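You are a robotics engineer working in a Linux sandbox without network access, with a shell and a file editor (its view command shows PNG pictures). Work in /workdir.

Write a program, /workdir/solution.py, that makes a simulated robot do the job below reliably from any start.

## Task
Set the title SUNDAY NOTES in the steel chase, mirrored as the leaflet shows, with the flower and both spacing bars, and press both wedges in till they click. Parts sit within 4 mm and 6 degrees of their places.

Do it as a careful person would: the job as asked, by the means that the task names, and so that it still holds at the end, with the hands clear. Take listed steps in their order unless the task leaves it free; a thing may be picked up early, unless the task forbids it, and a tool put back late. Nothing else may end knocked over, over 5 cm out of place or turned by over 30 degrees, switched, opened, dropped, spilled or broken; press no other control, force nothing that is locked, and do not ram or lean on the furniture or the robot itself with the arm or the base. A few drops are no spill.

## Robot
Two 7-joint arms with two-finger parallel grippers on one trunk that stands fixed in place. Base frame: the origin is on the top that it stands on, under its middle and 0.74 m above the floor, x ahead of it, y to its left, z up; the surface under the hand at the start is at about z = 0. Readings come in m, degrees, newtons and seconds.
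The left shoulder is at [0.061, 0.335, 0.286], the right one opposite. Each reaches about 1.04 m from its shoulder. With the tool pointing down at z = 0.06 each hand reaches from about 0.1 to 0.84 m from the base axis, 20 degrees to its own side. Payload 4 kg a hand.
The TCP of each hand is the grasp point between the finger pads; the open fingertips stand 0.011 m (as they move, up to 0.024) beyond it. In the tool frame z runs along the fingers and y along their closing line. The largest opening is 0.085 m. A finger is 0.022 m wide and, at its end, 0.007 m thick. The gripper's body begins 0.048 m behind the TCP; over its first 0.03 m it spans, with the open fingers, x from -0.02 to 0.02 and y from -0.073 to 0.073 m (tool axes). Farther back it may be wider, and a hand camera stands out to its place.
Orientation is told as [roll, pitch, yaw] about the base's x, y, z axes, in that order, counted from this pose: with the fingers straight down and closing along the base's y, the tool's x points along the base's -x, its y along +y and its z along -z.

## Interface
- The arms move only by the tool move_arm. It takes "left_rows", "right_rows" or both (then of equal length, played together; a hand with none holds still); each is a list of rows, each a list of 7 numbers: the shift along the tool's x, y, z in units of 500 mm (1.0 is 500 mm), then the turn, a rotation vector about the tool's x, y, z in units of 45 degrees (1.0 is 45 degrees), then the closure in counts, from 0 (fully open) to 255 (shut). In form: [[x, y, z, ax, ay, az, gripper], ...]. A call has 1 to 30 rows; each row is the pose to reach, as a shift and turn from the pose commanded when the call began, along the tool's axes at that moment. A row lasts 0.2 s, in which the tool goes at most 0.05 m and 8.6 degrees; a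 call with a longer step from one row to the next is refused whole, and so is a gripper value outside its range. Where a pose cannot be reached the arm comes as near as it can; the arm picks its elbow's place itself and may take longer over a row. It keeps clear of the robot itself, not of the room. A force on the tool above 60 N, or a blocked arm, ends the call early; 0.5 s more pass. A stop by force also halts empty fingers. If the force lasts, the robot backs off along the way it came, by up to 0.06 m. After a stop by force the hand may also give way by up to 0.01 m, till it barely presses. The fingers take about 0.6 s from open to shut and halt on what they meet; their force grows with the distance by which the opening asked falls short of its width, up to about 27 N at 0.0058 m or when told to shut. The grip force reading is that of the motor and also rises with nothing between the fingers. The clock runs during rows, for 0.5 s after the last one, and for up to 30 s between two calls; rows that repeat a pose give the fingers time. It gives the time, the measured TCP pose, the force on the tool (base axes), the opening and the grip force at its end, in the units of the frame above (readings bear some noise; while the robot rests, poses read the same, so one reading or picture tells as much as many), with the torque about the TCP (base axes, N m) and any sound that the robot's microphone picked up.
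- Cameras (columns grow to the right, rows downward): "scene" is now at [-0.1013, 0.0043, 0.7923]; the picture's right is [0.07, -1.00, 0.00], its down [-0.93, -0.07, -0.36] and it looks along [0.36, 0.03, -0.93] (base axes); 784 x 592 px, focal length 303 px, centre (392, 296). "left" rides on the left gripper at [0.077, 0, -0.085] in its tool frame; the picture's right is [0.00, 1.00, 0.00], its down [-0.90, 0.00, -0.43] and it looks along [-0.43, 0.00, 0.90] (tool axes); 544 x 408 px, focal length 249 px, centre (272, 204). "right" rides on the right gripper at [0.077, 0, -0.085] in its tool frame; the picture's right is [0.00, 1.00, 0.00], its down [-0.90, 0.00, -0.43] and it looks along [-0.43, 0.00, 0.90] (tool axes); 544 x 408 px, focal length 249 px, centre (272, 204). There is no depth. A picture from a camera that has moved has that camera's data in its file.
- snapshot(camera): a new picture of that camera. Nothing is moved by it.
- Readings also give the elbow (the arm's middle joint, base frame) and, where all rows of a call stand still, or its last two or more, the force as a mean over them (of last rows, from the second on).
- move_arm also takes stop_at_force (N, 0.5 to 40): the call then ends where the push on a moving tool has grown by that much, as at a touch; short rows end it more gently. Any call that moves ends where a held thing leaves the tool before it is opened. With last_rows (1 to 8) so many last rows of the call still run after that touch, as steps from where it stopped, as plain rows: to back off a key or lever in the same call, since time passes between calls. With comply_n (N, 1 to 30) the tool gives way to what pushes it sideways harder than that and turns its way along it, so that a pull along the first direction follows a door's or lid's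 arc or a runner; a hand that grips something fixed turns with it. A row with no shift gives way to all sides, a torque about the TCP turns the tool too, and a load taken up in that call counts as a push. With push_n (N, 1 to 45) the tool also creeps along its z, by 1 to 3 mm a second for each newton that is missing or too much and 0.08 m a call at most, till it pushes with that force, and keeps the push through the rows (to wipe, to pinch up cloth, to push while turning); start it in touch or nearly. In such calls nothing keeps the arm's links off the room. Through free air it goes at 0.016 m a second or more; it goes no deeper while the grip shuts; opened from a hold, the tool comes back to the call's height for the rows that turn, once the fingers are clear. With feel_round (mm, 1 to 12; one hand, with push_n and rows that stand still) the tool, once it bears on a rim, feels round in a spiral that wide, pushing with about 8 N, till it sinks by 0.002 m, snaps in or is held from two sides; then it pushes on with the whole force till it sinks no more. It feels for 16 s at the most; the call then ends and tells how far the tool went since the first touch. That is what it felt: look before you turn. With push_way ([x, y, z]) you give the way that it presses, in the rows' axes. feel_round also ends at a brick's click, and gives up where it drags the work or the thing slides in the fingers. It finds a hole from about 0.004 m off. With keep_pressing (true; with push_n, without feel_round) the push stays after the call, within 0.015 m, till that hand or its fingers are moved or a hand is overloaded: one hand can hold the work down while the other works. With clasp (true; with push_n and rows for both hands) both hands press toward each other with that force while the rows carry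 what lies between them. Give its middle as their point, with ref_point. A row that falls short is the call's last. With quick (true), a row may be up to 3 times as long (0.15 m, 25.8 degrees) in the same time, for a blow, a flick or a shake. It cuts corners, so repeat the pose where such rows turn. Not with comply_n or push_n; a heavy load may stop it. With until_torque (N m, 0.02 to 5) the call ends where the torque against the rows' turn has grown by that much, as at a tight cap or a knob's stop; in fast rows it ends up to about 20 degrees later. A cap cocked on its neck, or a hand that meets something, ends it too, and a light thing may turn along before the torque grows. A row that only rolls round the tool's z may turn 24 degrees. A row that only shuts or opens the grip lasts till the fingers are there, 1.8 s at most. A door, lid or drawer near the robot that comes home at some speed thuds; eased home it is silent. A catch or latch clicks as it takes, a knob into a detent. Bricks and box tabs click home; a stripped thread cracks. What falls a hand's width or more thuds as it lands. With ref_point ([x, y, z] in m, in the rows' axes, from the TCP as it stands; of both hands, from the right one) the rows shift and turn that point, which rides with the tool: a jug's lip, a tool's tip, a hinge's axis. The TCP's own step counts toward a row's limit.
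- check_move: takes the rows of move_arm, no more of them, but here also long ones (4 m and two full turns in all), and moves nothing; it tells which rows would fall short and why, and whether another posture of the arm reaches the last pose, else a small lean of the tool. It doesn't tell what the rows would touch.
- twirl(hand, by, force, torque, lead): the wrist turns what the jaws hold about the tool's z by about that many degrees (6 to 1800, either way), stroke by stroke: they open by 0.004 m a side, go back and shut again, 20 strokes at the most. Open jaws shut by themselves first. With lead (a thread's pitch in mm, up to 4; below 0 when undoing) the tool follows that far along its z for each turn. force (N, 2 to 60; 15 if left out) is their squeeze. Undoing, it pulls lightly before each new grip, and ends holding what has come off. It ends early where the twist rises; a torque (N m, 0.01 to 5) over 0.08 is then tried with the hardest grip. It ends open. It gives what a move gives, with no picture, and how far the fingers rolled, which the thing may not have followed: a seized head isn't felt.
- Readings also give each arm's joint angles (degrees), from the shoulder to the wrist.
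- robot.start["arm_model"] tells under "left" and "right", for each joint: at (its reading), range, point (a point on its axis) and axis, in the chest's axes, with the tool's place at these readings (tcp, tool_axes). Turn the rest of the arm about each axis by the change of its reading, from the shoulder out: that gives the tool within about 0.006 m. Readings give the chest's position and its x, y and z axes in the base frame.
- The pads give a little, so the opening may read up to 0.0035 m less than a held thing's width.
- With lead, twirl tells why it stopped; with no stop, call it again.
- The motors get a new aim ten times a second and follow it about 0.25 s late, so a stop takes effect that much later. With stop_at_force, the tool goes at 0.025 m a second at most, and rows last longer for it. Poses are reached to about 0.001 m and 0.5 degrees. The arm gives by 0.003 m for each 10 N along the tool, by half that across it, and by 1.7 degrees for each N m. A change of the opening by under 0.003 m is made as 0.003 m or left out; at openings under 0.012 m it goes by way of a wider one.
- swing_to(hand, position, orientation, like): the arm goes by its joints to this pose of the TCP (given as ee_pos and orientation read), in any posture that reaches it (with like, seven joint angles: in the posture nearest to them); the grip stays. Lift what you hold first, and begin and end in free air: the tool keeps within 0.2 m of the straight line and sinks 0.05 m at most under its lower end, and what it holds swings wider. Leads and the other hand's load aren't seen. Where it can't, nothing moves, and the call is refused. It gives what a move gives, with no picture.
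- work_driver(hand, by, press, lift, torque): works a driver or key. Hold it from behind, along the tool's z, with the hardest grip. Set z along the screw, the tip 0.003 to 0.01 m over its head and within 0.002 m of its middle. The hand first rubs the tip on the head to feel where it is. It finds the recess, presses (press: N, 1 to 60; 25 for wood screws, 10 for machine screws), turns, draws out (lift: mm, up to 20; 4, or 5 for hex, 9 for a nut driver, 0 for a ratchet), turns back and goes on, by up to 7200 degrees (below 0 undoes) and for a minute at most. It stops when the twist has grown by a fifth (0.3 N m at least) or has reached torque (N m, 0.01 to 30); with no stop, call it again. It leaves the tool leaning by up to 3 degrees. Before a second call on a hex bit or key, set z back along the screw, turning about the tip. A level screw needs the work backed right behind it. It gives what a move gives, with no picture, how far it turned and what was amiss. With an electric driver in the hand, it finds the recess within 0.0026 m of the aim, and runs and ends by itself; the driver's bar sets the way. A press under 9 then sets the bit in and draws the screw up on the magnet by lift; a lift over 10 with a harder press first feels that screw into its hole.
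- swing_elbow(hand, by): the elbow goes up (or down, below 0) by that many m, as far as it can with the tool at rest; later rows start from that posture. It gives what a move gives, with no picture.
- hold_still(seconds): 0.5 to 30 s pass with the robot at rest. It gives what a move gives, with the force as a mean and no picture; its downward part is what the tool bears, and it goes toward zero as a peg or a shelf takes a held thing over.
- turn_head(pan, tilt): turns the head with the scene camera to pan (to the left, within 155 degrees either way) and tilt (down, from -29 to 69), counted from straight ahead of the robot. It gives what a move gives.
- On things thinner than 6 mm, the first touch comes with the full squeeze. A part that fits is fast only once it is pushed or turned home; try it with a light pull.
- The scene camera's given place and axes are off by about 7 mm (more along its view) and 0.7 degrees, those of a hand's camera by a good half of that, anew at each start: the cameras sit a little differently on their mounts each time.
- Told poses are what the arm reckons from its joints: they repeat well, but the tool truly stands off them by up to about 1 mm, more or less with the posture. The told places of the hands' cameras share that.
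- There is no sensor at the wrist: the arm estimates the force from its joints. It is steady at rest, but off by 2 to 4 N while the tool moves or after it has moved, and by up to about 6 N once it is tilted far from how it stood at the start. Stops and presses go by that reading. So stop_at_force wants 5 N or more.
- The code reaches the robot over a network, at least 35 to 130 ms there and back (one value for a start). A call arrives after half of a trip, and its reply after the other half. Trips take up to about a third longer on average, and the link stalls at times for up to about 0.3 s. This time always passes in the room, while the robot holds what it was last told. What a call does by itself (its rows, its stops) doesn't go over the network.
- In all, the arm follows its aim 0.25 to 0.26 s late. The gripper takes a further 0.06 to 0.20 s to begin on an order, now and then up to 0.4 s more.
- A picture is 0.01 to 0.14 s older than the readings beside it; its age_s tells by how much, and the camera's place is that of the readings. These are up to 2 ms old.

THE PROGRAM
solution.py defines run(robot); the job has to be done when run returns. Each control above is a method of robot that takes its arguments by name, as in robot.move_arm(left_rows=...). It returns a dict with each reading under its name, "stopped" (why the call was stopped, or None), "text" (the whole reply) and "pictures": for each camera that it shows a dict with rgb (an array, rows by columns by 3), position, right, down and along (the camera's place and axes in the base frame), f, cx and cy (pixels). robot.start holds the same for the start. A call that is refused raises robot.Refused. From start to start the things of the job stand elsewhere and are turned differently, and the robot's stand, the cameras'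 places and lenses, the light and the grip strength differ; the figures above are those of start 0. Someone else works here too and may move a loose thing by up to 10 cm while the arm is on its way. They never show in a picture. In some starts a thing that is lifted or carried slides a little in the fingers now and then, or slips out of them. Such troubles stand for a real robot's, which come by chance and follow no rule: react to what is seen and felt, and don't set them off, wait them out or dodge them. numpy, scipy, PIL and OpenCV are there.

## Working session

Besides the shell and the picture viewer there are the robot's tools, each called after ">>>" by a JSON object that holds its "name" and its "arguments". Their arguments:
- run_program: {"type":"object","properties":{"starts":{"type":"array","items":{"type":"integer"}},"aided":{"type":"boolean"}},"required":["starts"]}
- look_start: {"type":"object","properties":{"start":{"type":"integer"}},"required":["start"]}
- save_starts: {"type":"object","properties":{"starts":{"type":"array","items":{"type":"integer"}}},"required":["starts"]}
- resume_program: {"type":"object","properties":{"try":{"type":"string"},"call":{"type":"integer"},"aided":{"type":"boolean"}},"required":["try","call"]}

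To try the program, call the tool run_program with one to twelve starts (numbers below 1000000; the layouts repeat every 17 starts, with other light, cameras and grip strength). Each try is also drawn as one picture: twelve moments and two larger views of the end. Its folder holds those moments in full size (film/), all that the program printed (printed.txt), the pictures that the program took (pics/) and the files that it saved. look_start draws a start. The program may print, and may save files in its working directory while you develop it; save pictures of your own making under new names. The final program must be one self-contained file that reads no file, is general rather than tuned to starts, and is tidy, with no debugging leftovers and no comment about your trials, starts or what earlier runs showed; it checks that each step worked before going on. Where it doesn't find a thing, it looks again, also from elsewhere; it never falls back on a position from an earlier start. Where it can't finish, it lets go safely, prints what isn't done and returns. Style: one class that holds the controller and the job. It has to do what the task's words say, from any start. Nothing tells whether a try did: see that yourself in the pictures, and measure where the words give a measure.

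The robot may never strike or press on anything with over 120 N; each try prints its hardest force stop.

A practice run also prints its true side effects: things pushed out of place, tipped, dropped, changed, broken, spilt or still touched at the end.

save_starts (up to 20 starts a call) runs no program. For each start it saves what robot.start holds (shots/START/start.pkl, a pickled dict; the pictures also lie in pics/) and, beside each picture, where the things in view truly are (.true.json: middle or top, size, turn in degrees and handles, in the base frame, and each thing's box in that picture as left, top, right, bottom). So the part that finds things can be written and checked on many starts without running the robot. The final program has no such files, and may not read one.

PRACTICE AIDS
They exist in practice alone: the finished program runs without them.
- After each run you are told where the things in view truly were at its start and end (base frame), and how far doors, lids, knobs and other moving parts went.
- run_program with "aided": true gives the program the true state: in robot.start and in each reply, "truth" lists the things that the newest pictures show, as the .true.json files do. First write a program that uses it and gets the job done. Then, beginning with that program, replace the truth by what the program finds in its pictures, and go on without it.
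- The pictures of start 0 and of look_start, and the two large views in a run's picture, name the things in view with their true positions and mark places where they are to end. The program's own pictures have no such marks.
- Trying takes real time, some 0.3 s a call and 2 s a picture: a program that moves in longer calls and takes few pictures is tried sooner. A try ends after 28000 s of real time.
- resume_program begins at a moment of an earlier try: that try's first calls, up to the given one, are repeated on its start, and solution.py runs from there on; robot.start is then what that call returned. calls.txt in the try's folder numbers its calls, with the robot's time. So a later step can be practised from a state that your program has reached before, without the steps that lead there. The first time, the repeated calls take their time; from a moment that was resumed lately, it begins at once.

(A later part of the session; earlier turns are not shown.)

>>> {"name": "run_program", "arguments": {"starts": [43,44,45,46,47,48,49,50,51,57,58,60], "aided": true}}

```text
start 43: the program ran to its end; ended at 749 s after 533 calls; force stops 0; side effects: none; picture: runs/030_start43/film.png
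truly, at the start (base frame, m): letter s block middle [0.238, -0.361, 0.017], turned 5.0 degrees; letter u block middle [0.305, -0.041, 0.016], turned 49.0 degrees; letter n block middle [0.229, -0.189, 0.012], turned -111.0 degrees; letter d block middle [0.196, 0.051, 0.012], turned -126.0 degrees; letter a block middle [0.297, 0.156, 0.017], turned 99.0 degrees; letter y block middle [0.445, -0.19, 0.012], turned 90.0 degrees; spacing bar middle [0.239, 0.366, 0.007], turned -167.0 degrees; letter n block middle [0.476, 0.257, 0.012], turned -86.0 degrees; letter o block middle [0.496, -0.052, 0.012], turned 13.0 degrees; letter t block middle [0.408, -0.09, 0.012], turned -4.0 degrees; letter e block middle [0.44, -0.031, 0.012], turned -126.0 degrees; letter s block middle [0.176, -0.106, 0.012], turned -13.0 degrees; flower block middle [0.497, -0.231, 0.012], turned -59.0 degrees; spacing bar middle [0.539, -0.33, 0.007], turned 135.0 degrees; locking wedge middle [0.114, 0.0, 0.009], turned 26.0 degrees; locking wedge middle [0.452, 0.078, 0.009], turned 179.0 degrees
truly, at the end (base frame, m): letter s block middle [0.29, -0.027, 0.016], turned -90.0 degrees; letter u block middle [0.34, -0.097, 0.016], turned -90.0 degrees; letter n block middle [0.34, -0.073, 0.016], turned -90.0 degrees; letter d block middle [0.34, -0.049, 0.016], turned -90.0 degrees; letter a block middle [0.34, -0.026, 0.016], turned -90.0 degrees; letter y block middle [0.34, -0.003, 0.016], turned -90.0 degrees; spacing bar middle [0.264, -0.05, 0.011], turned 90.0 degrees; letter n block middle [0.289, -0.115, 0.016], turned -90.0 degrees; letter o block middle [0.289, -0.091, 0.016], turned -90.0 degrees; letter t block middle [0.289, -0.068, 0.016], turned -90.0 degrees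; letter e block middle [0.289, -0.047, 0.016], turned -90.0 degrees; letter s block middle [0.34, -0.118, 0.016], turned 90.0 degrees; flower block middle [0.29, -0.005, 0.016], turned -90.0 degrees; spacing bar middle [0.315, -0.05, 0.011], turned 90.0 degrees; locking wedge middle [0.289, 0.018, 0.021], turned -90.0 degrees; locking wedge middle [0.339, 0.018, 0.021], turned 90.0 degrees
The title is set, and both wedges have clicked.
truth of 16 worst mm/yaw/tilt [1.2 0.1 0. ] clicks 2
seated 16 time  749 pictures 105 cpu 89

start 44: the program ran to its end; ended at 669 s after 490 calls; force stops 0; side effects: none; picture: runs/030_start44/film.png
truly, at the start (base frame, m): letter s block middle [0.149, -0.142, 0.012], turned -26.0 degrees; letter u block middle [0.118, 0.257, 0.012], turned 32.0 degrees; letter n block middle [0.174, 0.077, 0.012], turned -7.0 degrees; letter d block middle [0.476, 0.138, 0.012], turned 57.0 degrees; letter a block middle [0.39, 0.379, 0.016], turned 138.0 degrees; letter y block middle [0.432, -0.136, 0.012], turned -82.0 degrees; spacing bar middle [0.416, 0.245, 0.007], turned -87.0 degrees; letter n block middle [0.423, 0.102, 0.012], turned 173.0 degrees; letter o block middle [0.294, -0.335, 0.017], turned -89.0 degrees; letter t block middle [0.5, -0.138, 0.012], turned -66.0 degrees; letter e block middle [0.32, 0.357, 0.017], turned 127.0 degrees; letter s block middle [0.354, -0.118, 0.012], turned 36.0 degrees; flower block middle [0.173, -0.015, 0.012], turned 84.0 degrees; spacing bar middle [0.522, -0.267, 0.007], turned 140.0 degrees; locking wedge middle [0.519, 0.277, 0.009], turned -144.0 degrees; locking wedge middle [0.443, 0.019, 0.009], turned -18.0 degrees
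truly, at the end (base frame, m): letter s block middle [0.29, 0.023, 0.016], turned 90.0 degrees; letter u block middle [0.34, -0.047, 0.016], turned -90.0 degrees; letter n block middle [0.34, -0.023, 0.016], turned -90.0 degrees; letter d block middle [0.34, 0.001, 0.016], turned -90.0 degrees; letter a block middle [0.34, 0.024, 0.016], turned -90.0 degrees; letter y block middle [0.34, 0.047, 0.016], turned -90.0 degrees; spacing bar middle [0.315, 0.0, 0.011], turned 90.0 degrees; letter n block middle [0.29, -0.065, 0.016], turned -90.0 degrees; letter o block middle [0.29, -0.041, 0.016], turned -90.0 degrees; letter t block middle [0.29, -0.018, 0.016], turned -90.0 degrees; letter e block middle [0.29, 0.004, 0.016], turned -90.0 degrees; letter s block middle [0.34, -0.068, 0.016], turned 90.0 degrees; flower block middle [0.29, 0.046, 0.016], turned 90.0 degrees; spacing bar middle [0.264, 0.0, 0.011], turned -90.0 degrees; locking wedge middle [0.289, 0.068, 0.021], turned 90.0 degrees; locking wedge middle [0.339, 0.068, 0.021], turned -90.0 degrees
The title is set, and both wedges have clicked.
truth of 16 worst mm/yaw/tilt [1.5 0.1 0. ] clicks 2
seated 16 time  669 pictures 92 cpu 58

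start 45: the program ran to its end; ended at 795 s after 590 calls; force stops 0; side effects: none; picture: runs/030_start45/film.png
truly, at the start (base frame, m): letter s block middle [0.479, -0.058, 0.012], turned 136.0 degrees; letter u block middle [0.083, 0.205, 0.012], turned -23.0 degrees; letter n block middle [0.026, -0.162, 0.012], turned -42.0 degrees; letter d block middle [0.306, 0.424, 0.017], turned 113.0 degrees; letter a block middle [0.213, 0.38, 0.017], turned 5.0 degrees; letter y block middle [0.189, -0.034, 0.017], turned 87.0 degrees; spacing bar middle [0.26, 0.291, 0.007], turned 178.0 degrees; letter n block middle [0.403, 0.503, 0.012], turned -47.0 degrees; letter o block middle [0.139, 0.025, 0.012], turned 28.0 degrees; letter t block middle [0.24, 0.11, 0.016], turned 167.0 degrees; letter s block middle [0.119, 0.141, 0.012], turned 104.0 degrees; flower block middle [0.403, -0.026, 0.012], turned 2.0 degrees; spacing bar middle [0.33, -0.304, 0.007], turned -9.0 degrees; locking wedge middle [0.385, -0.166, 0.009], turned 31.0 degrees; locking wedge middle [0.076, 0.089, 0.009], turned 9.0 degrees; type board middle [0.255, -0.125, 0.003], turned -90.0 degrees
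truly, at the end (base frame, m): letter s block middle [0.239, 0.173, 0.016], turned -90.0 degrees; letter u block middle [0.29, 0.103, 0.016], turned -90.0 degrees; letter n block middle [0.239, 0.086, 0.016], turned -90.0 degrees; letter d block middle [0.29, 0.15, 0.016], turned -90.0 degrees; letter a block middle [0.29, 0.173, 0.016], turned -90.0 degrees; letter y block middle [0.29, 0.196, 0.016], turned -90.0 degrees; spacing bar middle [0.264, 0.15, 0.011], turned -90.0 degrees; letter n block middle [0.29, 0.127, 0.016], turned -90.0 degrees; letter o block middle [0.239, 0.109, 0.016], turned 90.0 degrees; letter t block middle [0.239, 0.132, 0.016], turned -90.0 degrees; letter e block middle [0.239, 0.153, 0.016], turned -90.0 degrees; letter s block middle [0.29, 0.082, 0.016], turned 90.0 degrees; flower block middle [0.239, 0.195, 0.016], turned 90.0 degrees; spacing bar middle [0.214, 0.15, 0.011], turned 90.0 degrees; locking wedge middle [0.239, 0.218, 0.021], turned 90.0 degrees; locking wedge middle [0.289, 0.218, 0.021], turned -90.0 degrees
Trouble: stopped in row 3 (right hand): the held thing left the tool; the commanded pose is now the measured one
Trouble: stopped in row 16 (right hand): the held thing left the tool; the commanded pose is now the measured one
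The title is set, and both wedges have clicked.
truth of 16 worst mm/yaw/tilt [1.3 0.2 0. ] clicks 2
seated 16 time  795 pictures 111 cpu 81

start 46: the program ran to its end; ended at 803 s after 566 calls; force stops 0; side effects: none; picture: runs/030_start46/film.png
truly, at the start (base frame, m): letter s block middle [0.582, -0.215, 0.012], turned 176.0 degrees; letter u block middle [0.405, 0.13, 0.012], turned 110.0 degrees; letter n block middle [0.182, -0.341, 0.012], turned -177.0 degrees; letter d block middle [0.188, 0.056, 0.012], turned 139.0 degrees; letter a block middle [0.453, 0.297, 0.012], turned 167.0 degrees; letter y block middle [0.133, -0.221, 0.012], turned 165.0 degrees; spacing bar middle [0.317, 0.495, 0.007], turned -59.0 degrees; letter n block middle [0.273, 0.254, 0.017], turned 66.0 degrees; letter o block middle [0.302, -0.403, 0.012], turned -174.0 degrees; letter t block middle [0.194, -0.039, 0.012], turned -37.0 degrees; letter e block middle [0.316, 0.105, 0.016], turned 131.0 degrees; letter s block middle [0.46, 0.196, 0.012], turned -153.0 degrees; flower block middle [0.381, -0.178, 0.017], turned 136.0 degrees; spacing bar middle [0.423, -0.024, 0.007], turned 123.0 degrees; locking wedge middle [0.485, 0.086, 0.009], turned -171.0 degrees; locking wedge middle [0.349, 0.195, 0.009], turned -176.0 degrees
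truly, at the end (base frame, m): letter s block middle [0.34, -0.018, 0.016], turned 90.0 degrees; letter u block middle [0.34, 0.003, 0.016], turned -90.0 degrees; letter n block middle [0.29, -0.014, 0.016], turned -90.0 degrees; letter d block middle [0.34, 0.05, 0.016], turned -90.0 degrees; letter a block middle [0.34, 0.073, 0.016], turned -90.0 degrees; letter y block middle [0.34, 0.096, 0.016], turned -90.0 degrees; spacing bar middle [0.315, 0.05, 0.011], turned -90.0 degrees; letter n block middle [0.34, 0.027, 0.016], turned -90.0 degrees; letter o block middle [0.29, 0.009, 0.016], turned -90.0 degrees; letter t block middle [0.29, 0.032, 0.016], turned -90.0 degrees; letter e block middle [0.29, 0.053, 0.016], turned -90.0 degrees; letter s block middle [0.29, 0.073, 0.016], turned -90.0 degrees; flower block middle [0.29, 0.095, 0.016], turned -90.0 degrees; spacing bar middle [0.264, 0.05, 0.011], turned -90.0 degrees; locking wedge middle [0.289, 0.118, 0.021], turned -90.0 degrees; locking wedge middle [0.339, 0.118, 0.021], turned -90.0 degrees
The title is set, and both wedges have clicked.
truth of 16 worst mm/yaw/tilt [1.9 0.1 0. ] clicks 2
seated 16 time  803 pictures 108 cpu 89

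start 47: the program ran to its end; ended at 801 s after 584 calls; force stops 0; side effects: none; picture: runs/030_start47/film.png
truly, at the start (base frame, m): letter s block middle [0.497, 0.116, 0.012], turned 99.0 degrees; letter u block middle [0.136, 0.181, 0.012], turned 37.0 degrees; letter n block middle [0.198, 0.178, 0.012], turned 81.0 degrees; letter d block middle [0.454, 0.279, 0.012], turned -62.0 degrees; letter a block middle [0.408, 0.21, 0.012], turned 75.0 degrees; letter y block middle [0.11, 0.04, 0.012], turned -57.0 degrees; spacing bar middle [0.434, 0.414, 0.007], turned -95.0 degrees; letter o block middle [0.166, 0.098, 0.012], turned 46.0 degrees; letter t block middle [0.527, -0.125, 0.012], turned -139.0 degrees; letter s block middle [0.512, 0.416, 0.012], turned 120.0 degrees; flower block middle [0.399, -0.296, 0.012], turned -107.0 degrees; spacing bar middle [0.437, -0.115, 0.007], turned -90.0 degrees; locking wedge middle [0.485, 0.193, 0.009], turned -62.0 degrees; locking wedge middle [0.481, 0.0, 0.009], turned -84.0 degrees; leaflet middle [0.637, 0.133, 0.133], turned -93.0 degrees; type board middle [0.305, 0.425, 0.003], turned -90.0 degrees
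truly, at the end (base frame, m): letter s block middle [0.34, 0.082, 0.016], turned 90.0 degrees; letter u block middle [0.34, 0.103, 0.016], turned -90.0 degrees; letter n block middle [0.34, 0.127, 0.016], turned -90.0 degrees; letter d block middle [0.34, 0.15, 0.016], turned -90.0 degrees; letter a block middle [0.34, 0.172, 0.016], turned -90.0 degrees; letter y block middle [0.34, 0.197, 0.016], turned -90.0 degrees; spacing bar middle [0.264, 0.15, 0.011], turned 90.0 degrees; letter n block middle [0.289, 0.085, 0.016], turned -90.0 degrees; letter o block middle [0.289, 0.109, 0.016], turned 90.0 degrees; letter t block middle [0.289, 0.132, 0.016], turned -90.0 degrees; letter e block middle [0.289, 0.153, 0.016], turned -90.0 degrees; letter s block middle [0.289, 0.172, 0.016], turned 90.0 degrees; flower block middle [0.289, 0.195, 0.016], turned 90.0 degrees; spacing bar middle [0.315, 0.15, 0.011], turned -90.0 degrees; locking wedge middle [0.339, 0.218, 0.021], turned 90.0 degrees; locking wedge middle [0.289, 0.218, 0.021], turned -91.0 degrees
Trouble: stopped in row 5 (right hand): the held thing left the tool; the commanded pose is now the measured one
Trouble: the bar has shifted in the hand
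Trouble: stopped in row 8 (right hand): the force on the tool changed by as much as was asked; the commanded pose now lies on the row's line, as far along as the tool got
The title is set, and both wedges have clicked.
truth of 16 worst mm/yaw/tilt [1.6 0.9 0. ] clicks 2
seated 16 time  801 pictures 109 cpu 73

start 48: the program ran to its end; ended at 869 s after 645 calls; force stops 0; side effects: none; picture: runs/030_start48/film.png
truly, at the start (base frame, m): letter s block middle [0.548, -0.07, 0.012], turned -100.0 degrees; letter u block middle [0.687, 0.239, 0.012], turned 116.0 degrees; letter n block middle [0.466, 0.001, 0.012], turned 1.0 degrees; letter d block middle [0.652, -0.064, 0.012], turned -75.0 degrees; letter a block middle [0.617, -0.137, 0.012], turned 26.0 degrees; letter y block middle [0.637, 0.048, 0.016], turned -19.0 degrees; spacing bar middle [0.841, 0.291, 0.007], turned 132.0 degrees; letter n block middle [0.964, -0.136, 0.012], turned -29.0 degrees; letter o block middle [0.533, -0.15, 0.012], turned 26.0 degrees; letter t block middle [0.618, 0.171, 0.012], turned -82.0 degrees; letter e block middle [0.579, 0.042, 0.016], turned 29.0 degrees; letter s block middle [0.819, -0.201, 0.012], turned 68.0 degrees; flower block middle [0.224, 0.219, 0.012], turned 14.0 degrees; spacing bar middle [0.34, -0.103, 0.007], turned 35.0 degrees; locking wedge middle [0.455, -0.081, 0.009], turned -91.0 degrees; locking wedge middle [0.713, -0.026, 0.009], turned 151.0 degrees
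truly, at the end (base frame, m): letter s block middle [0.532, 0.01, 0.016], turned -180.0 degrees; letter u block middle [0.553, 0.01, 0.016], turned 180.0 degrees; letter n block middle [0.577, 0.01, 0.016], turned 180.0 degrees; letter d block middle [0.601, 0.01, 0.016], turned 180.0 degrees; letter a block middle [0.623, 0.01, 0.016], turned 180.0 degrees; letter y block middle [0.647, 0.01, 0.016], turned 180.0 degrees; spacing bar middle [0.6, 0.035, 0.011], turned 0.0 degrees; letter n block middle [0.536, 0.06, 0.016], turned 180.0 degrees; letter o block middle [0.559, 0.06, 0.016], turned 0.0 degrees; letter t block middle [0.582, 0.06, 0.016], turned 180.0 degrees; letter e block middle [0.603, 0.06, 0.016], turned 180.0 degrees; letter s block middle [0.623, 0.06, 0.016], turned 0.0 degrees; flower block middle [0.646, 0.061, 0.016], turned 0.0 degrees; spacing bar middle [0.6, 0.086, 0.011], turned 0.0 degrees; locking wedge middle [0.668, 0.061, 0.021], turned 180.0 degrees; locking wedge middle [0.668, 0.011, 0.021], turned 0.0 degrees
Trouble: stopped in row 7 (right hand): the held thing left the tool; the commanded pose is now the measured one
Trouble: stopped in row 19 (right hand): the held thing left the tool; the commanded pose is now the measured one
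The title is set, and both wedges have clicked.
truth of 16 worst mm/yaw/tilt [2.1 0.  0. ] clicks 2
seated 16 time  869 pictures 125 cpu 104

start 49: the program ran to its end; ended at 806 s after 573 calls; force stops 0; side effects: none; picture: runs/030_start49/film.png
truly, at the start (base frame, m): letter s block middle [0.505, -0.277, 0.012], turned 177.0 degrees; letter u block middle [0.242, 0.219, 0.017], turned 102.0 degrees; letter n block middle [0.334, -0.365, 0.017], turned 107.0 degrees; letter d block middle [0.175, 0.223, 0.017], turned -67.0 degrees; letter a block middle [0.223, 0.141, 0.017], turned 39.0 degrees; letter y block middle [0.415, 0.041, 0.012], turned 104.0 degrees; spacing bar middle [0.413, 0.203, 0.007], turned -93.0 degrees; letter n block middle [0.481, 0.198, 0.012], turned -33.0 degrees; letter o block middle [0.217, -0.35, 0.015], turned 105.0 degrees; letter t block middle [0.288, -0.163, 0.015], turned -175.0 degrees; letter e block middle [0.29, -0.022, 0.016], turned 6.0 degrees; letter s block middle [0.461, -0.121, 0.012], turned -70.0 degrees; flower block middle [0.381, -0.206, 0.014], turned 0.0 degrees; spacing bar middle [0.416, -0.332, 0.007], turned 87.0 degrees; locking wedge middle [0.474, 0.105, 0.009], turned -132.0 degrees; locking wedge middle [0.074, -0.188, 0.009], turned -11.0 degrees
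truly, at the end (base frame, m): letter s block middle [0.289, -0.028, 0.016], turned -90.0 degrees; letter u block middle [0.34, -0.097, 0.016], turned -90.0 degrees; letter n block middle [0.289, -0.115, 0.016], turned -90.0 degrees; letter d block middle [0.34, -0.049, 0.016], turned -90.0 degrees; letter a block middle [0.34, -0.027, 0.016], turned -90.0 degrees; letter y block middle [0.34, -0.003, 0.016], turned -90.0 degrees; spacing bar middle [0.314, -0.05, 0.011], turned 90.0 degrees; letter n block middle [0.34, -0.072, 0.016], turned -90.0 degrees; letter o block middle [0.289, -0.091, 0.016], turned 90.0 degrees; letter t block middle [0.289, -0.068, 0.016], turned -90.0 degrees; letter e block middle [0.289, -0.047, 0.016], turned -90.0 degrees; letter s block middle [0.34, -0.118, 0.016], turned -90.0 degrees; flower block middle [0.29, -0.005, 0.016], turned -90.0 degrees; spacing bar middle [0.264, -0.05, 0.011], turned 90.0 degrees; locking wedge middle [0.339, 0.018, 0.021], turned -90.0 degrees; locking wedge middle [0.289, 0.018, 0.021], turned 89.0 degrees
The title is set, and both wedges have clicked.
truth of 16 worst mm/yaw/tilt [2.1 1.  0. ] clicks 2
seated 16 time  806 pictures 106 cpu 90

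start 50: the program ran to its end; ended at 808 s after 583 calls; force stops 0; side effects: none; picture: runs/030_start50/film.png
truly, at the start (base frame, m): letter s block middle [0.402, -0.26, 0.012], turned -78.0 degrees; letter u block middle [0.373, 0.348, 0.017], turned -49.0 degrees; letter n block middle [0.48, -0.253, 0.012], turned -48.0 degrees; letter d block middle [0.184, 0.243, 0.012], turned -2.0 degrees; letter a block middle [0.155, 0.305, 0.012], turned -126.0 degrees; letter y block middle [0.402, -0.014, 0.012], turned 11.0 degrees; spacing bar middle [0.509, 0.434, 0.007], turned 90.0 degrees; letter n block middle [0.335, 0.511, 0.017], turned -102.0 degrees; letter o block middle [0.462, 0.093, 0.012], turned 14.0 degrees; letter t block middle [0.3, 0.177, 0.016], turned -21.0 degrees; letter e block middle [0.402, 0.149, 0.012], turned -7.0 degrees; flower block middle [0.144, -0.005, 0.017], turned -55.0 degrees; spacing bar middle [0.51, -0.144, 0.007], turned -7.0 degrees; locking wedge middle [0.47, 0.169, 0.009], turned 146.0 degrees; locking wedge middle [0.466, 0.278, 0.009], turned -15.0 degrees; type board middle [0.19, -0.107, 0.003], turned -94.0 degrees
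truly, at the end (base frame, m): letter s block middle [0.34, 0.082, 0.016], turned -90.0 degrees; letter u block middle [0.34, 0.103, 0.016], turned -90.0 degrees; letter n block middle [0.34, 0.127, 0.016], turned -90.0 degrees; letter d block middle [0.34, 0.15, 0.016], turned -90.0 degrees; letter a block middle [0.34, 0.173, 0.016], turned -90.0 degrees; letter y block middle [0.341, -0.022, 0.012], turned -89.0 degrees; spacing bar middle [0.264, 0.15, 0.011], turned 90.0 degrees; letter n block middle [0.289, 0.085, 0.016], turned -90.0 degrees; letter o block middle [0.289, 0.109, 0.016], turned 90.0 degrees; letter t block middle [0.289, 0.132, 0.016], turned -90.0 degrees; letter e block middle [0.289, 0.153, 0.016], turned -90.0 degrees; letter s block middle [0.29, 0.172, 0.016], turned 90.0 degrees; flower block middle [0.29, 0.195, 0.016], turned -90.0 degrees; spacing bar middle [0.314, 0.15, 0.011], turned -90.0 degrees; locking wedge middle [0.339, 0.218, 0.021], turned -89.0 degrees; locking wedge middle [0.289, 0.218, 0.021], turned -90.0 degrees
Not set: Y
truth of 16 worst mm/yaw/tilt [218.5   1.    0. ] clicks 2
seated 16 time  808 pictures 112 cpu 94

start 51: the program ran to its end; ended at 744 s after 517 calls; force stops 0; side effects: none; picture: runs/030_start51/film.png
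truly, at the start (base frame, m): letter s block middle [0.333, -0.353, 0.009], turned 76.0 degrees; letter u block middle [0.505, 0.194, 0.012], turned -69.0 degrees; letter n block middle [0.365, -0.082, 0.012], turned -123.0 degrees; letter d block middle [0.448, 0.206, 0.012], turned 96.0 degrees; letter a block middle [0.17, 0.143, 0.012], turned -103.0 degrees; letter y block middle [0.49, -0.057, 0.012], turned -158.0 degrees; spacing bar middle [0.291, 0.188, 0.007], turned -163.0 degrees; letter n block middle [0.512, 0.429, 0.012], turned 119.0 degrees; letter o block middle [0.115, -0.163, 0.012], turned 104.0 degrees; letter t block middle [0.336, -0.196, 0.017], turned 6.0 degrees; letter e block middle [0.468, 0.355, 0.012], turned 88.0 degrees; letter s block middle [0.331, 0.351, 0.017], turned -56.0 degrees; flower block middle [0.256, -0.306, 0.017], turned 19.0 degrees; spacing bar middle [0.474, -0.216, 0.007], turned 132.0 degrees; locking wedge middle [0.188, 0.016, 0.009], turned -130.0 degrees; locking wedge middle [0.518, 0.293, 0.009], turned 154.0 degrees
truly, at the end (base frame, m): letter s block middle [0.29, 0.072, 0.016], turned -90.0 degrees; letter u block middle [0.34, 0.003, 0.016], turned -90.0 degrees; letter n block middle [0.34, 0.027, 0.016], turned -90.0 degrees; letter d block middle [0.34, 0.05, 0.016], turned -90.0 degrees; letter a block middle [0.34, 0.072, 0.016], turned -90.0 degrees; letter y block middle [0.34, 0.096, 0.016], turned -90.0 degrees; spacing bar middle [0.315, 0.05, 0.011], turned 90.0 degrees; letter n block middle [0.29, -0.015, 0.016], turned -90.0 degrees; letter o block middle [0.29, 0.009, 0.016], turned -90.0 degrees; letter t block middle [0.29, 0.032, 0.016], turned -90.0 degrees; letter e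 block middle [0.29, 0.053, 0.016], turned -90.0 degrees; letter s block middle [0.34, -0.018, 0.016], turned -90.0 degrees; flower block middle [0.29, 0.095, 0.016], turned 90.0 degrees; spacing bar middle [0.265, 0.05, 0.011], turned 90.0 degrees; locking wedge middle [0.339, 0.118, 0.021], turned -90.0 degrees; locking wedge middle [0.289, 0.118, 0.021], turned -90.0 degrees
The title is set, and both wedges have clicked.
truth of 16 worst mm/yaw/tilt [2.4 0.5 0. ] clicks 2
seated 16 time  744 pictures 98 cpu 86

start 57: the program ran to its end; ended at 906 s after 633 calls; force stops 0; side effects: none; picture: runs/030_start57/film.png
truly, at the start (base frame, m): letter s block middle [0.137, 0.055, 0.012], turned -140.0 degrees; letter u block middle [0.194, 0.253, 0.012], turned 152.0 degrees; letter n block middle [0.169, -0.21, 0.012], turned -96.0 degrees; letter d block middle [0.2, 0.484, 0.011], turned 177.0 degrees; letter y block middle [0.579, -0.15, 0.012], turned 9.0 degrees; spacing bar middle [0.521, 0.447, 0.007], turned -129.0 degrees; letter n block middle [0.262, 0.358, 0.017], turned 108.0 degrees; letter o block middle [0.318, -0.135, 0.017], turned -45.0 degrees; letter t block middle [0.136, 0.123, 0.012], turned 155.0 degrees; letter e block middle [0.299, 0.159, 0.016], turned 113.0 degrees; letter s block middle [0.186, 0.317, 0.012], turned 63.0 degrees; flower block middle [0.152, -0.125, 0.012], turned -64.0 degrees; spacing bar middle [0.433, -0.255, 0.007], turned -114.0 degrees; locking wedge middle [0.429, 0.101, 0.009], turned -176.0 degrees; locking wedge middle [0.405, 0.212, 0.009], turned 96.0 degrees; leaflet middle [0.609, 0.115, 0.133], turned -103.0 degrees
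truly, at the end (base frame, m): letter s block middle [0.34, 0.082, 0.016], turned -90.0 degrees; letter u block middle [0.34, 0.103, 0.016], turned -90.0 degrees; letter n block middle [0.29, 0.085, 0.016], turned -90.0 degrees; letter d block middle [0.34, 0.15, 0.016], turned -90.0 degrees; letter a block middle [0.34, 0.173, 0.016], turned -90.0 degrees; letter y block middle [0.34, 0.197, 0.016], turned -90.0 degrees; spacing bar middle [0.315, 0.15, 0.011], turned -90.0 degrees; letter n block middle [0.34, 0.127, 0.016], turned -90.0 degrees; letter o block middle [0.29, 0.109, 0.016], turned 90.0 degrees; letter t block middle [0.29, 0.132, 0.016], turned -90.0 degrees; letter e block middle [0.29, 0.153, 0.016], turned -90.0 degrees; letter s block middle [0.29, 0.172, 0.016], turned -90.0 degrees; flower block middle [0.29, 0.195, 0.016], turned -90.0 degrees; spacing bar middle [0.264, 0.15, 0.011], turned -90.0 degrees; locking wedge middle [0.289, 0.218, 0.021], turned 90.0 degrees; locking wedge middle [0.339, 0.218, 0.021], turned 90.0 degrees
The title is set, and both wedges have clicked.
truth of 16 worst mm/yaw/tilt [1.4 0.3 0. ] clicks 2
seated 16 time  906 pictures 119 cpu 98

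start 58: the program ran to its end; ended at 887 s after 630 calls; force stops 0; side effects: none; picture: runs/030_start58/film.png
truly, at the start (base frame, m): letter s block middle [0.215, -0.091, 0.012], turned 85.0 degrees; letter u block middle [0.484, -0.053, 0.012], turned -82.0 degrees; letter n block middle [0.038, 0.13, 0.012], turned 36.0 degrees; letter d block middle [0.712, 0.233, 0.012], turned 7.0 degrees; letter a block middle [0.944, 0.031, 0.012], turned 152.0 degrees; letter y block middle [0.221, -0.143, 0.012], turned -95.0 degrees; spacing bar middle [0.843, -0.178, 0.007], turned -61.0 degrees; letter n block middle [0.668, -0.085, 0.015], turned -148.0 degrees; letter o block middle [0.101, -0.071, 0.012], turned -64.0 degrees; letter t block middle [0.537, 0.022, 0.016], turned 37.0 degrees; letter e block middle [0.719, 0.083, 0.017], turned 111.0 degrees; letter s block middle [0.776, 0.046, 0.017], turned 112.0 degrees; flower block middle [0.252, 0.207, 0.012], turned -111.0 degrees; spacing bar middle [0.374, -0.067, 0.007], turned 72.0 degrees; locking wedge middle [0.567, -0.097, 0.009], turned -56.0 degrees; locking wedge middle [0.471, 0.21, 0.009], turned 122.0 degrees
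truly, at the end (base frame, m): letter s block middle [0.432, 0.01, 0.016], turned 0.0 degrees; letter u block middle [0.453, 0.01, 0.016], turned 180.0 degrees; letter n block middle [0.436, 0.06, 0.016], turned 180.0 degrees; letter d block middle [0.5, 0.01, 0.016], turned 180.0 degrees; letter a block middle [0.523, 0.01, 0.016], turned 180.0 degrees; letter y block middle [0.547, 0.01, 0.016], turned 180.0 degrees; spacing bar middle [0.5, 0.086, 0.011], turned 0.0 degrees; letter n block middle [0.477, 0.01, 0.016], turned 180.0 degrees; letter o block middle [0.459, 0.06, 0.016], turned 180.0 degrees; letter t block middle [0.482, 0.06, 0.016], turned 180.0 degrees; letter e block middle [0.504, 0.06, 0.016], turned 180.0 degrees; letter s block middle [0.523, 0.06, 0.016], turned 0.0 degrees; flower block middle [0.545, 0.06, 0.016], turned 0.0 degrees; spacing bar middle [0.5, 0.035, 0.011], turned 0.0 degrees; locking wedge middle [0.568, 0.011, 0.021], turned 0.0 degrees; locking wedge middle [0.568, 0.061, 0.021], turned 0.0 degrees
Trouble: the O does not sit in its place
Trouble: stopped in row 5 (left hand): the held thing left the tool; the commanded pose is now the measured one
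Trouble: stopped in row 4 (left hand): the held thing left the tool; the commanded pose is now the measured one
The title is set, and both wedges have clicked.
truth of 16 worst mm/yaw/tilt [1.5 0.3 0. ] clicks 2
seated 16 time  886 pictures 122 cpu 93

start 60: the program ran to its end; ended at 690 s after 524 calls; force stops 0; side effects: none; picture: runs/030_start60/film.png
truly, at the start (base frame, m): letter s block middle [0.238, -0.361, 0.017], turned 5.0 degrees; letter u block middle [0.305, -0.041, 0.016], turned 49.0 degrees; letter n block middle [0.229, -0.189, 0.012], turned -111.0 degrees; letter d block middle [0.196, 0.051, 0.012], turned -126.0 degrees; letter a block middle [0.297, 0.156, 0.017], turned 99.0 degrees; letter y block middle [0.445, -0.19, 0.012], turned 90.0 degrees; spacing bar middle [0.239, 0.366, 0.007], turned -167.0 degrees; letter n block middle [0.476, 0.257, 0.012], turned -86.0 degrees; letter o block middle [0.496, -0.052, 0.012], turned 13.0 degrees; letter t block middle [0.408, -0.09, 0.012], turned -4.0 degrees; letter e block middle [0.44, -0.031, 0.012], turned -126.0 degrees; letter s block middle [0.176, -0.106, 0.012], turned -13.0 degrees; flower block middle [0.497, -0.231, 0.012], turned -59.0 degrees; spacing bar middle [0.539, -0.33, 0.007], turned 135.0 degrees; locking wedge middle [0.114, 0.0, 0.009], turned 26.0 degrees; locking wedge middle [0.452, 0.078, 0.009], turned 179.0 degrees
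truly, at the end (base frame, m): letter s block middle [0.29, -0.026, 0.016], turned 90.0 degrees; letter u block middle [0.34, -0.096, 0.016], turned -90.0 degrees; letter n block middle [0.34, -0.072, 0.016], turned -90.0 degrees; letter d block middle [0.34, -0.049, 0.016], turned -90.0 degrees; letter a block middle [0.34, -0.026, 0.016], turned -90.0 degrees; letter y block middle [0.34, -0.003, 0.016], turned -90.0 degrees; spacing bar middle [0.264, -0.05, 0.011], turned 90.0 degrees; letter n block middle [0.29, -0.115, 0.016], turned -90.0 degrees; letter o block middle [0.29, -0.091, 0.016], turned -90.0 degrees; letter t block middle [0.29, -0.068, 0.016], turned -90.0 degrees; letter e block middle [0.29, -0.047, 0.016], turned -90.0 degrees; letter s block middle [0.34, -0.118, 0.016], turned 90.0 degrees; flower block middle [0.29, -0.004, 0.016], turned 90.0 degrees; spacing bar middle [0.315, -0.05, 0.011], turned 90.0 degrees; locking wedge middle [0.339, 0.018, 0.021], turned -90.0 degrees; locking wedge middle [0.289, 0.018, 0.021], turned 90.0 degrees
Trouble: stopped in row 9 (right hand): the held thing left the tool; the commanded pose is now the measured one
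The title is set, and both wedges have clicked.
truth of 16 worst mm/yaw/tilt [2.3 0.2 0. ] clicks 2
seated 16 time  690 pictures 103 cpu 93
```

```bash
cd /workdir && grep -n -v -E 'chase \[|load moved|^ *[0-9]+   swing' runs/030_start50/trace.txt | cut -c1-170 | sed -n 1,200p
```

```text
6:  24   v1: wedge? wedge? block? block? block? block? block? block? block? block? block? block? block? bar? bar?
7:  24   v2: wedge? wedge? block? Y O block? A block? E D T block? block? bar? bar?
8:  24   v3: wedge wedge? block? Y O block? A block? E D T block? U bar? bar?
9:  24 examine T [-27.8  -3.8  12.8] 0
10:  30   v4: wedge wedge? block? Y O block? A block? E D T block? U bar? bar?
11:  38   PUZZLE v4-7 T -> T True [-27.3  -4.4  15.3] [-0.0, -0.0, 1.0] tilt 0 ('true', 'T', array([-26.9,  -4.2,  15.4]), 0) cpu 3
12:  46 take T right [-27.3  -4.4  15.3] MOVE lean 0 cost 0.3
13:  46   v8: wedge wedge? block? Y O block? A block? E D T block? U bar? bar?
14:  53   taken True v9 [300.  177.3  15.8] tilt 0.0 width 32.1
15:  62   put aside [175.   -0.   11.5]
16:  62 examine block [ 146.  -145.    13.2] 0
17:  64   v10: wedge wedge? block? Y O block? A block? E D * U bar? bar? T
18:  64 examine block [408.6  96.4  13.2] 0
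19:  69   v11: wedge wedge? N Y O block? A S E D * U bar? bar? T
20:  72 take S right [410.9  97.8  10.4] SET lean 0 cost 0.8
21:  72   v12: wedge wedge? N Y O block? A S E D * U bar? bar? T
22:  80   taken True v13 [ 402.2 -260.1   12.1] tilt 0.0 width 32.1
25:  92   let go [-0.5 -0.1  0. ] [ 0.  -0.2  0.1] force [-1.1 -3.  -0.1]
26:  92   v15 sits S True [-0.9  0.  -1. ] [ 0. -1.  0.] 0.87 0.69
27:  97 take U right [-199.7   69.    14.9] SET lean 20 cost 1.2
28:  97   v16: wedge wedge? N Y O block? A E D * U bar? bar? T
29: 104   taken True v17 [372.8 348.3  16.9] tilt 0.0 width 32.1
32: 116   let go [-1.1 -0.2  0.5] [ 0.   0.2 -0.2] force [-0.8 -1.9 -0.4]
33: 117   v19 sits U True [-1.  -0.2 -0.4] [ 1.2 -0.2  0.3] 0.93 0.84
34: 121 take N right [403.4 174.8  10.9] SET lean 0 cost 0.4
35: 121   v20: wedge wedge? N Y O block? A E D * bar? bar? T
36: 128   taken True v21 [ 480.  -252.7   11.9] tilt 0.0 width 32.1
39: 142   let go [-0.9 -0.   0.9] [ 0.  -0.1  0.2] force [-0.9 -2.3  0.6]
40: 143   v23 sits N True [-2.4 -0.3  0.5] [ 0.8 -1.5 -0.2] 0.82 0.75
41: 147 take D right [ -91.6 -119.8   10.8] SET lean 0 cost 0.4
42: 147   v24: wedge wedge? Y O block? A E D * bar? bar? T block?
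43: 155   taken True v25 [184.2 242.9  11.9] tilt 0.0 width 32.1
46: 167   let go [-0.5  0.2  0.8] [-0.   0.1 -0.2] force [-1.4 -2.3 -0.7]
47: 168   v27 sits D True [-1.2 -0.3 -0.5] [ 0.2 -1.1  0.3] 0.89 0.83
48: 174 take A right [-156.1 -149.2   10.7] MOVE lean 15 cost 0.8
49: 174   v28: wedge wedge? Y O block? A E * bar? bar? T S
50: 180   taken True v29 [155.2 305.1  11.7] tilt 0.0 width 23.2
51: 189   put aside [  -0.  -140.    11.5]
52: 194 take A right [  -0.  -140.    11.5] SET lean 0 cost 0.4
53: 194   v30: wedge wedge? Y O block? E * bar? bar? T S A
54: 201   taken True v31 [164.6 150.1  12.1] tilt 0.0 width 32.1
57: 212   let go [-0.7 -0.4  0.5] [-0.1 -0.   0.2] force [-0.2 -2.3  0.4]
58: 213   v33 sits A True [-1.1 -0.3  0.2] [ 0.3 -0.6  0.1] 0.9 0.82
59: 219 take Y right [163.9  96.5  11.5] SET lean 0 cost 0.5
60: 219   v34: wedge wedge? Y O block? E * bar? bar? T S
61: 226   taken True v35 [401.5 -13.9  12.4] tilt 0.0 width 32.1
64: 240   let go [-0.2  0.1  0.3] [-0.1 -0.3  0. ] force [-0.2 -1.3  0.6]
65: 241   v37 sits Y True [-0.2  0.  -0.1] [ 0.3 -0.4  0.1] 0.85 0.86
67: 245 inspect v38 6 -> 6 [] worst mm 2.0 yaw 0.4 share 0.75 match 0.82
68: 245 examine bar [293.1 202.3   8.4] 0
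69: 250   v39: wedge wedge? O block? E * bar? bar T S
70: 254 take bar right [294.  203.9   7.1] SET lean 0 cost 0.5
71: 254   v40: wedge wedge? O block? E * bar? bar T S
72: 261   taken True v41 [ 509.7 -143.6    7.3] tilt 0.0 width 18.1
75: 268     at [-3.9 -8.1 26.1] [-0.1 -0.2  0.2] force [-0.8  0.6 -0.3]
76: 270     at [-3.9 -9.  16.3] [-0.1 -0.1 -0.3] force [-0.2 -0.1 -0.2]
77: 271     at [-4.3 -2.  17. ] [-0.1 -0.1 -0.3] force [ 0.3 -0.2  0.5]
78: 272     felt [-4.   0.  16.6] 0.23 force [ 1.8 -5.3  0.8]
79: 274     at [-4.   0.  16.8] [ 0.  -0.1  0.2] force [-0.  -2.7 -0.5]
80: 274     at [-4.5 -0.5  8.4] [0.2 6.1 0.3] force [ 0.2 -0.8 -0.2]
81: 275     at [-2.2 -0.1  8. ] [-0.2  5.6  0.2] force [-1.1 -0.5  0.7]
82:     short: [ 4.8 -0.3 -2. ] [ 55.3  51.9 -15.7  76.9  13.   46.9  17.5] [ 0.8  5.9 -0.2] []
83: 278     felt [ 1.  -0.1  9.1] 0.10 force [-5.9  0.8 -0.2]
84: 279     at [ 1.4 -0.6  4.3] [0.3 2.5 0.3] force [-8.   0.1  1.7]
85:     short: [-5.1  1.1  1.7] [ 57.   53.1 -14.7  71.7  13.2  54.8  17.2] [-0.4  0.1 -0.3] []
86: 282   let go [ 1.4 -0.6  4.3] [0.3 2.5 0.3] force [-8.   0.1  1.7]
87: 283   v43 sits bar True
88: 283 examine block [-361.5   28.8   13.2] 0
89: 287   v44: wedge wedge? O N E * bar? T S
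91: 308 take N left [-361.6   31.    15. ] SET lean 0 cost 2.3
92: 308   v45: wedge wedge? O N E * bar? T S
93: 314   taken True v46 [335.5 511.3  16.3] tilt 0.0 width 32.1
96: 327   let go [-2.  -0.6  0.1] [-0.3  0.4  0.3] force [-1.6 -4.5  0.2]
97: 328   v48 sits N True [-2.1 -0.6 -0.3] [ 0.9 -0.9  0.8] 0.96 0.77
98: 333 take O left [ 58.7 156.5  10.4] SET lean 0 cost 0.6
99: 333   v49: wedge wedge? O E * bar? T S
100: 339   taken True v50 [463.   92.9  11.5] tilt 0.0 width 32.1
103: 351   let go [-1.6 -0.8  0.2] [-0.2  0.2 -0.2] force [-1.1 -3.6  0.7]
104: 352   v52 sits O True [-1.1 -0.5 -0.2] [ 0.6 -1.1  0.6] 0.9 0.87
105: 356 take T left [175.5  -3.9  11.9] SET lean 0 cost 0.8
106: 356   v53: wedge wedge? E * bar? T S
107: 363   taken True v54 [305.1 -25.3  11.9] tilt 0.0 width 32.1
110: 377   let go [-0.4  0.5  1.2] [-0.   0.1 -0.1] force [ 0.5 -0.6  0.4]
111: 378   v56 sits T True [-0.3 -0.1 -0.1] [0.2 0.3 0.8] 0.98 0.92
112: 382 take E left [ 2.2 96.5 11. ] SET lean 0 cost 0.9
113: 382   v57: wedge wedge? E * bar? S Y?
114: 390   taken True v58 [402.5 149.2  11.8] tilt 0.0 width 32.1
117: 402   let go [-0.9  0.5  1.5] [-0.1 -0.1 -0.1] force [ 0.5 -2.  -0.2]
118: 403   v60 sits E True [-0.9  0.  -0.2] [-0.2  0.1  0. ] 0.92 0.86
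119: 403 examine Y [-59.4  33.5  13.1] 0
120: 408   v61: wedge wedge? * bar? S Y?
121: 408 examine Y [-58.7  35.5  14. ] 1
122: 412   v62: wedge wedge * bar? S Y?
123: 420   PUZZLE v62-65 Y -> Y True [-58.5  35.1  15.7] [0.0, -0.0, 1.0] tilt 0 ('true', 'Y', array([-57.7,  35.2,  15.6]), 0) cpu 3
125: 437 take Y right [-58.5  35.1  15.7] MOVE lean 0 cost 1.4
126: 437   v66: wedge wedge * bar? S Y
127: 444   taken True v67 [339.3 206.9  16.4] tilt 9.8 width 32.1
128: 454   put aside [175.   35.   11.5]
131: 469 take S left [-239.1 -174.9   10.7] MOVE lean 60 cost 2.8
132: 469   v68: wedge wedge * bar? S Y
133: 476   taken True v69 [127.4 386.6  11.2] tilt 0.0 width 32.1
134: 489   put aside [210.  -70.   16.5]
135: 493 take S left [210.  -70.   16.5] SET lean 0 cost 1.3
136: 493   v70: wedge wedge * bar? Y S
137: 500   taken True v71 [238.1 -60.8  16.4] tilt 0.0 width 32.1
140: 511   let go [-0.4  0.4  1. ] [-0.1  0.  -0.2] force [-2.8 -1.7  0.6]
141: 512   v73 sits S True [ 0.2 -0.  -0.1] [0.2 0.1 0. ] 0.99 0.87
142: 516 take * left [ 153.2 -163.8   14.8] SET lean 10 cost 1.1
143: 516   v74: wedge wedge * bar? Y
144: 524   taken True v75 [144.3  -5.6  16.2] tilt 0.0 width 32.1
147: 535   let go [-0.1  0.3  1.5] [-0.1 -0.3  0.2] force [-1.9  0.5  1.2]
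148: 536   v77 sits * True [-0.  -0.2 -0.2] [-0.2 -0.7  0.5] 1.0 0.89
152: 548 inspect v80 13 -> 13 [5] worst mm 3.3 yaw 0.8 share 0.14 match 0.22
153: 548 examine bar [-281.5  209.9    7.3] 0
154: 554   v81: wedge wedge bar Y
155: 558 take bar left [-282.2  207.5    7.5] SET lean 19 cost 1.9
156: 558   v82: wedge wedge bar Y
157: 565   taken True v83 [510.4 433.5   8.2] tilt 0.0 width 18.1
160: 572     at [-3.6 -7.9 25.6] [ 0.1 -0.1  0.1] force [0.5 1.3 0.9]
161: 574     at [-3.9 -7.6 16.1] [ 0.1 -0.1 -0. ] force [0.6 1.1 0.7]
162: 574     at [-4.4 -2.  16. ] [ 0.1 -0.1  0.1] force [ 0.9 -0.4  0.1]
163: 576     felt [-4.4  1.4 15.8] 0.09 force [ 1.2 -3.7  1. ]
164: 577     at [-3.6  0.9 15.6] [-0.3  0.   0.1] force [ 0.1 -1.1 -0.3]
165: 578     at [-3.4  0.9  8.8] [ 0.1  5.9 -0. ] force [0.  0.7 0.2]
166: 579     at [-2.4  0.9  7.5] [0.1 5.9 0.1] force [-0.1  0.3  0.8]
167: 581    ! move_arm stopped in row 9 (left hand): the force on the tool changed by as much 
168: 581     felt [ 0.8 -0.1  7.1] 0.03 force [-1.9  0.4  1.6]
169: 583     at [0.8 0.6 4. ] [ 0.2  2.2 -0.1] force [-2.2  0.2  0.9]
170: 585   let go [0.8 0.6 4. ] [ 0.2  2.2 -0.1] force [-2.2  0.2  0.9]
171: 586   v85 sits bar True
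172: 586 examine wedge [-17.2 164.7   9.4] 0
173: 591   v86: wedge wedge Y
174: 599   PUZZLE v86-89 wedge -> wedge True [-16.4 165.2   9.7] [-1.0, -0.0, -0.0] tilt 90 ('true', 'wedge', array([-17.2, 164.2,   8.7]), 90) cpu 6
175: 613 take wedge left [-16.4 165.2   9.7] MOVE lean 0 cost 0.4
176: 613   v90: wedge wedge Y
177: 621   taken True v91 [470.6 168.2   9.7] tilt 0.0 width 30.0
178: 629   put aside [105. 105.   9.]
179: 629 examine wedge [105. 105.   9.] 0
180: 632   v92: wedge Y wedge
181: 640   PUZZLE v92-95 wedge -> wedge True [105.6 105.7   9.7] [1.0, -0.0, -0.0] tilt 90 ('true', 'wedge', array([105.1, 104.9,   8.7]), 90) cpu 5
183: 658 take wedge left [105.6 105.7   9.7] ROLL lean 35 cost 1.6
184: 658   v96: wedge Y wedge
185: 664   taken True v97 [411.7  46.    9.6] tilt 0.0 width 30.0
186: 679   put aside [245.  35.  17.]
187: 683 take wedge left [245.  35.  17.] SET lean 0 cost 1.2
188: 683   v98: wedge Y wedge
189: 690   taken True v99 [343.4 -94.5  16.9] tilt 0.0 width 30.0
192: 696     at [-0.6  0.4 23.9] [-0.1 -0.1  0.2] force [0.2 0.5 0.1]
193: 698     at [-0.  -0.5  1. ] [-0.1 -0.1  0.1] force [ 1.2 -1.5 -0.3]
194: 700   let go [-0.  -0.5  1. ] [-0.1 -0.1  0.1] force [ 1.2 -1.5 -0.3]
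195: 705    ! move_arm stopped in row 9 (left hand): the force on the tool changed by as much 
196: 707    push 20 z 62.5 [-2.5 -0.1 19.7]
197: 707    ! move_arm  {'heard': 'snap'}
198: 710 examine wedge [-127.4  160.4    8.6] 0
199: 713   v101: wedge Y
200: 721   PUZZLE v101-104 wedge -> wedge True [-127.5  161.2    9.7] [-1.0, -0.0, 0.0] tilt 90 ('true', 'wedge', array([-127.2,  160.2,    8.9]), 90) cpu 6
202: 742 take wedge right [-127.5  161.2    9.7] ROLL lean 35 cost 2.0
203: 742   v105: wedge Y
204: 748   taken True v106 [466.  277.8   9.2] tilt 0.0 width 30.0
205: 759   put aside [140. 105.  17.]
206: 764 take wedge right [140. 105.  17.] SET lean 0 cost 0.9
207: 764   v107: Y wedge
208: 770   taken True v108 [412.   10.7  16.9] tilt 0.0 width 30.0
211: 778     at [-0.  0. 24.] [ 0.2 -0.3 -0.1] force [ 0.2 -0.2  0.6]
212: 780     at [-0.8 -0.7  1.1] [ 0.1 -0.  -0.1] force [-0.2 -2.5  2.8]
213: 782   let go [-0.8 -0.7  1.1] [ 0.1 -0.  -0.1] force [-0.2 -2.5  2.8]
214: 789    push 20 z 62.5 [-2.4 -6.1 20.7]
215: 789    ! move_arm  {'heard': 'snap'}
219: 802 inspect v112 16 -> 16 [5] worst mm 3.2 yaw 1.3 share 0.15 match -0.41
```

View /workdir/runs/030_start50/film.png

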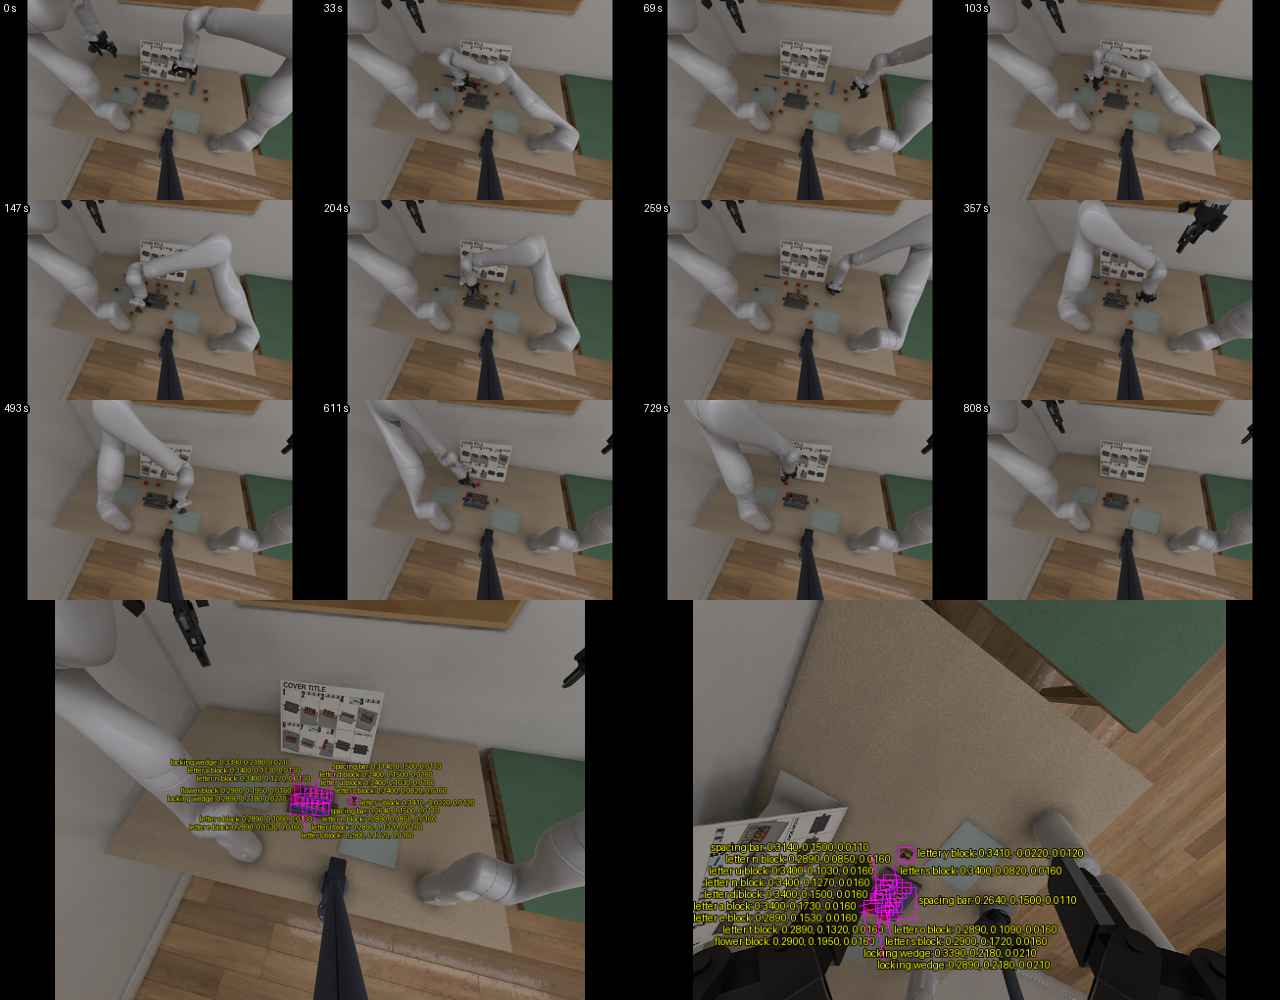

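```bash
cd /workdir && cat dev/cr.py | head -30; cat dev/lib.py | head -60; python dev/cr.py 30:50,-45,25,38,42,43,47,48,51,55,57
```

```text
# cr.py RUN:START,x,y,v,v,... ... : crops with the parts as believed after each picture
exec(open('/workdir/dev/replay.py').read())
ims=[]
for a in sys.argv[1:]:
    run,x,y,*ns=a.split(',')
    for n in map(int,ns):
        v=loadview(run,n); P=mapped(v.e['chase'],[(float(x)/1e3,float(y)/1e3,0.015)])[0]
        try: parts=loadview(run,n+1).e['parts']
        except IndexError: parts=[]
        parts=[p for p in parts if norm(p.pose[:3,3]-P)<0.05]; bar=any(p.kind=='bar' for p in parts)
        im=crop(v,[(p.kind,p.pose) for p in parts],P,*([132,1] if bar else [44,3])); im=np.uint8(255*(im/255)**0.8)
        cv2.putText(im,'%s v%d %s'%(run,n,' '.join(p.kind+'?'*(not p.sure) for p in parts)),(3,14),0,0.5,(0,255,255)); ims.append(im)
tile(ims,6)
import pickle, json, glob, sys, time
for f in sorted(glob.glob('/workdir/src/[a-d]_*.py')): exec(compile(open(f).read(),f,'exec'))
np.set_printoptions(suppress=True,linewidth=170,precision=4)
def shot(s): return pickle.load(open(f'/workdir/shots/{s}/start.pkl','rb'))
def draw(im,view,pts,col=(0,255,0),sc=1):
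    for p in project(view,pts): cv2.circle(im,tuple(np.round((p+0.5)*sc-0.5).astype(int).tolist()),1 if sc>1 else 0,col,-1)
```

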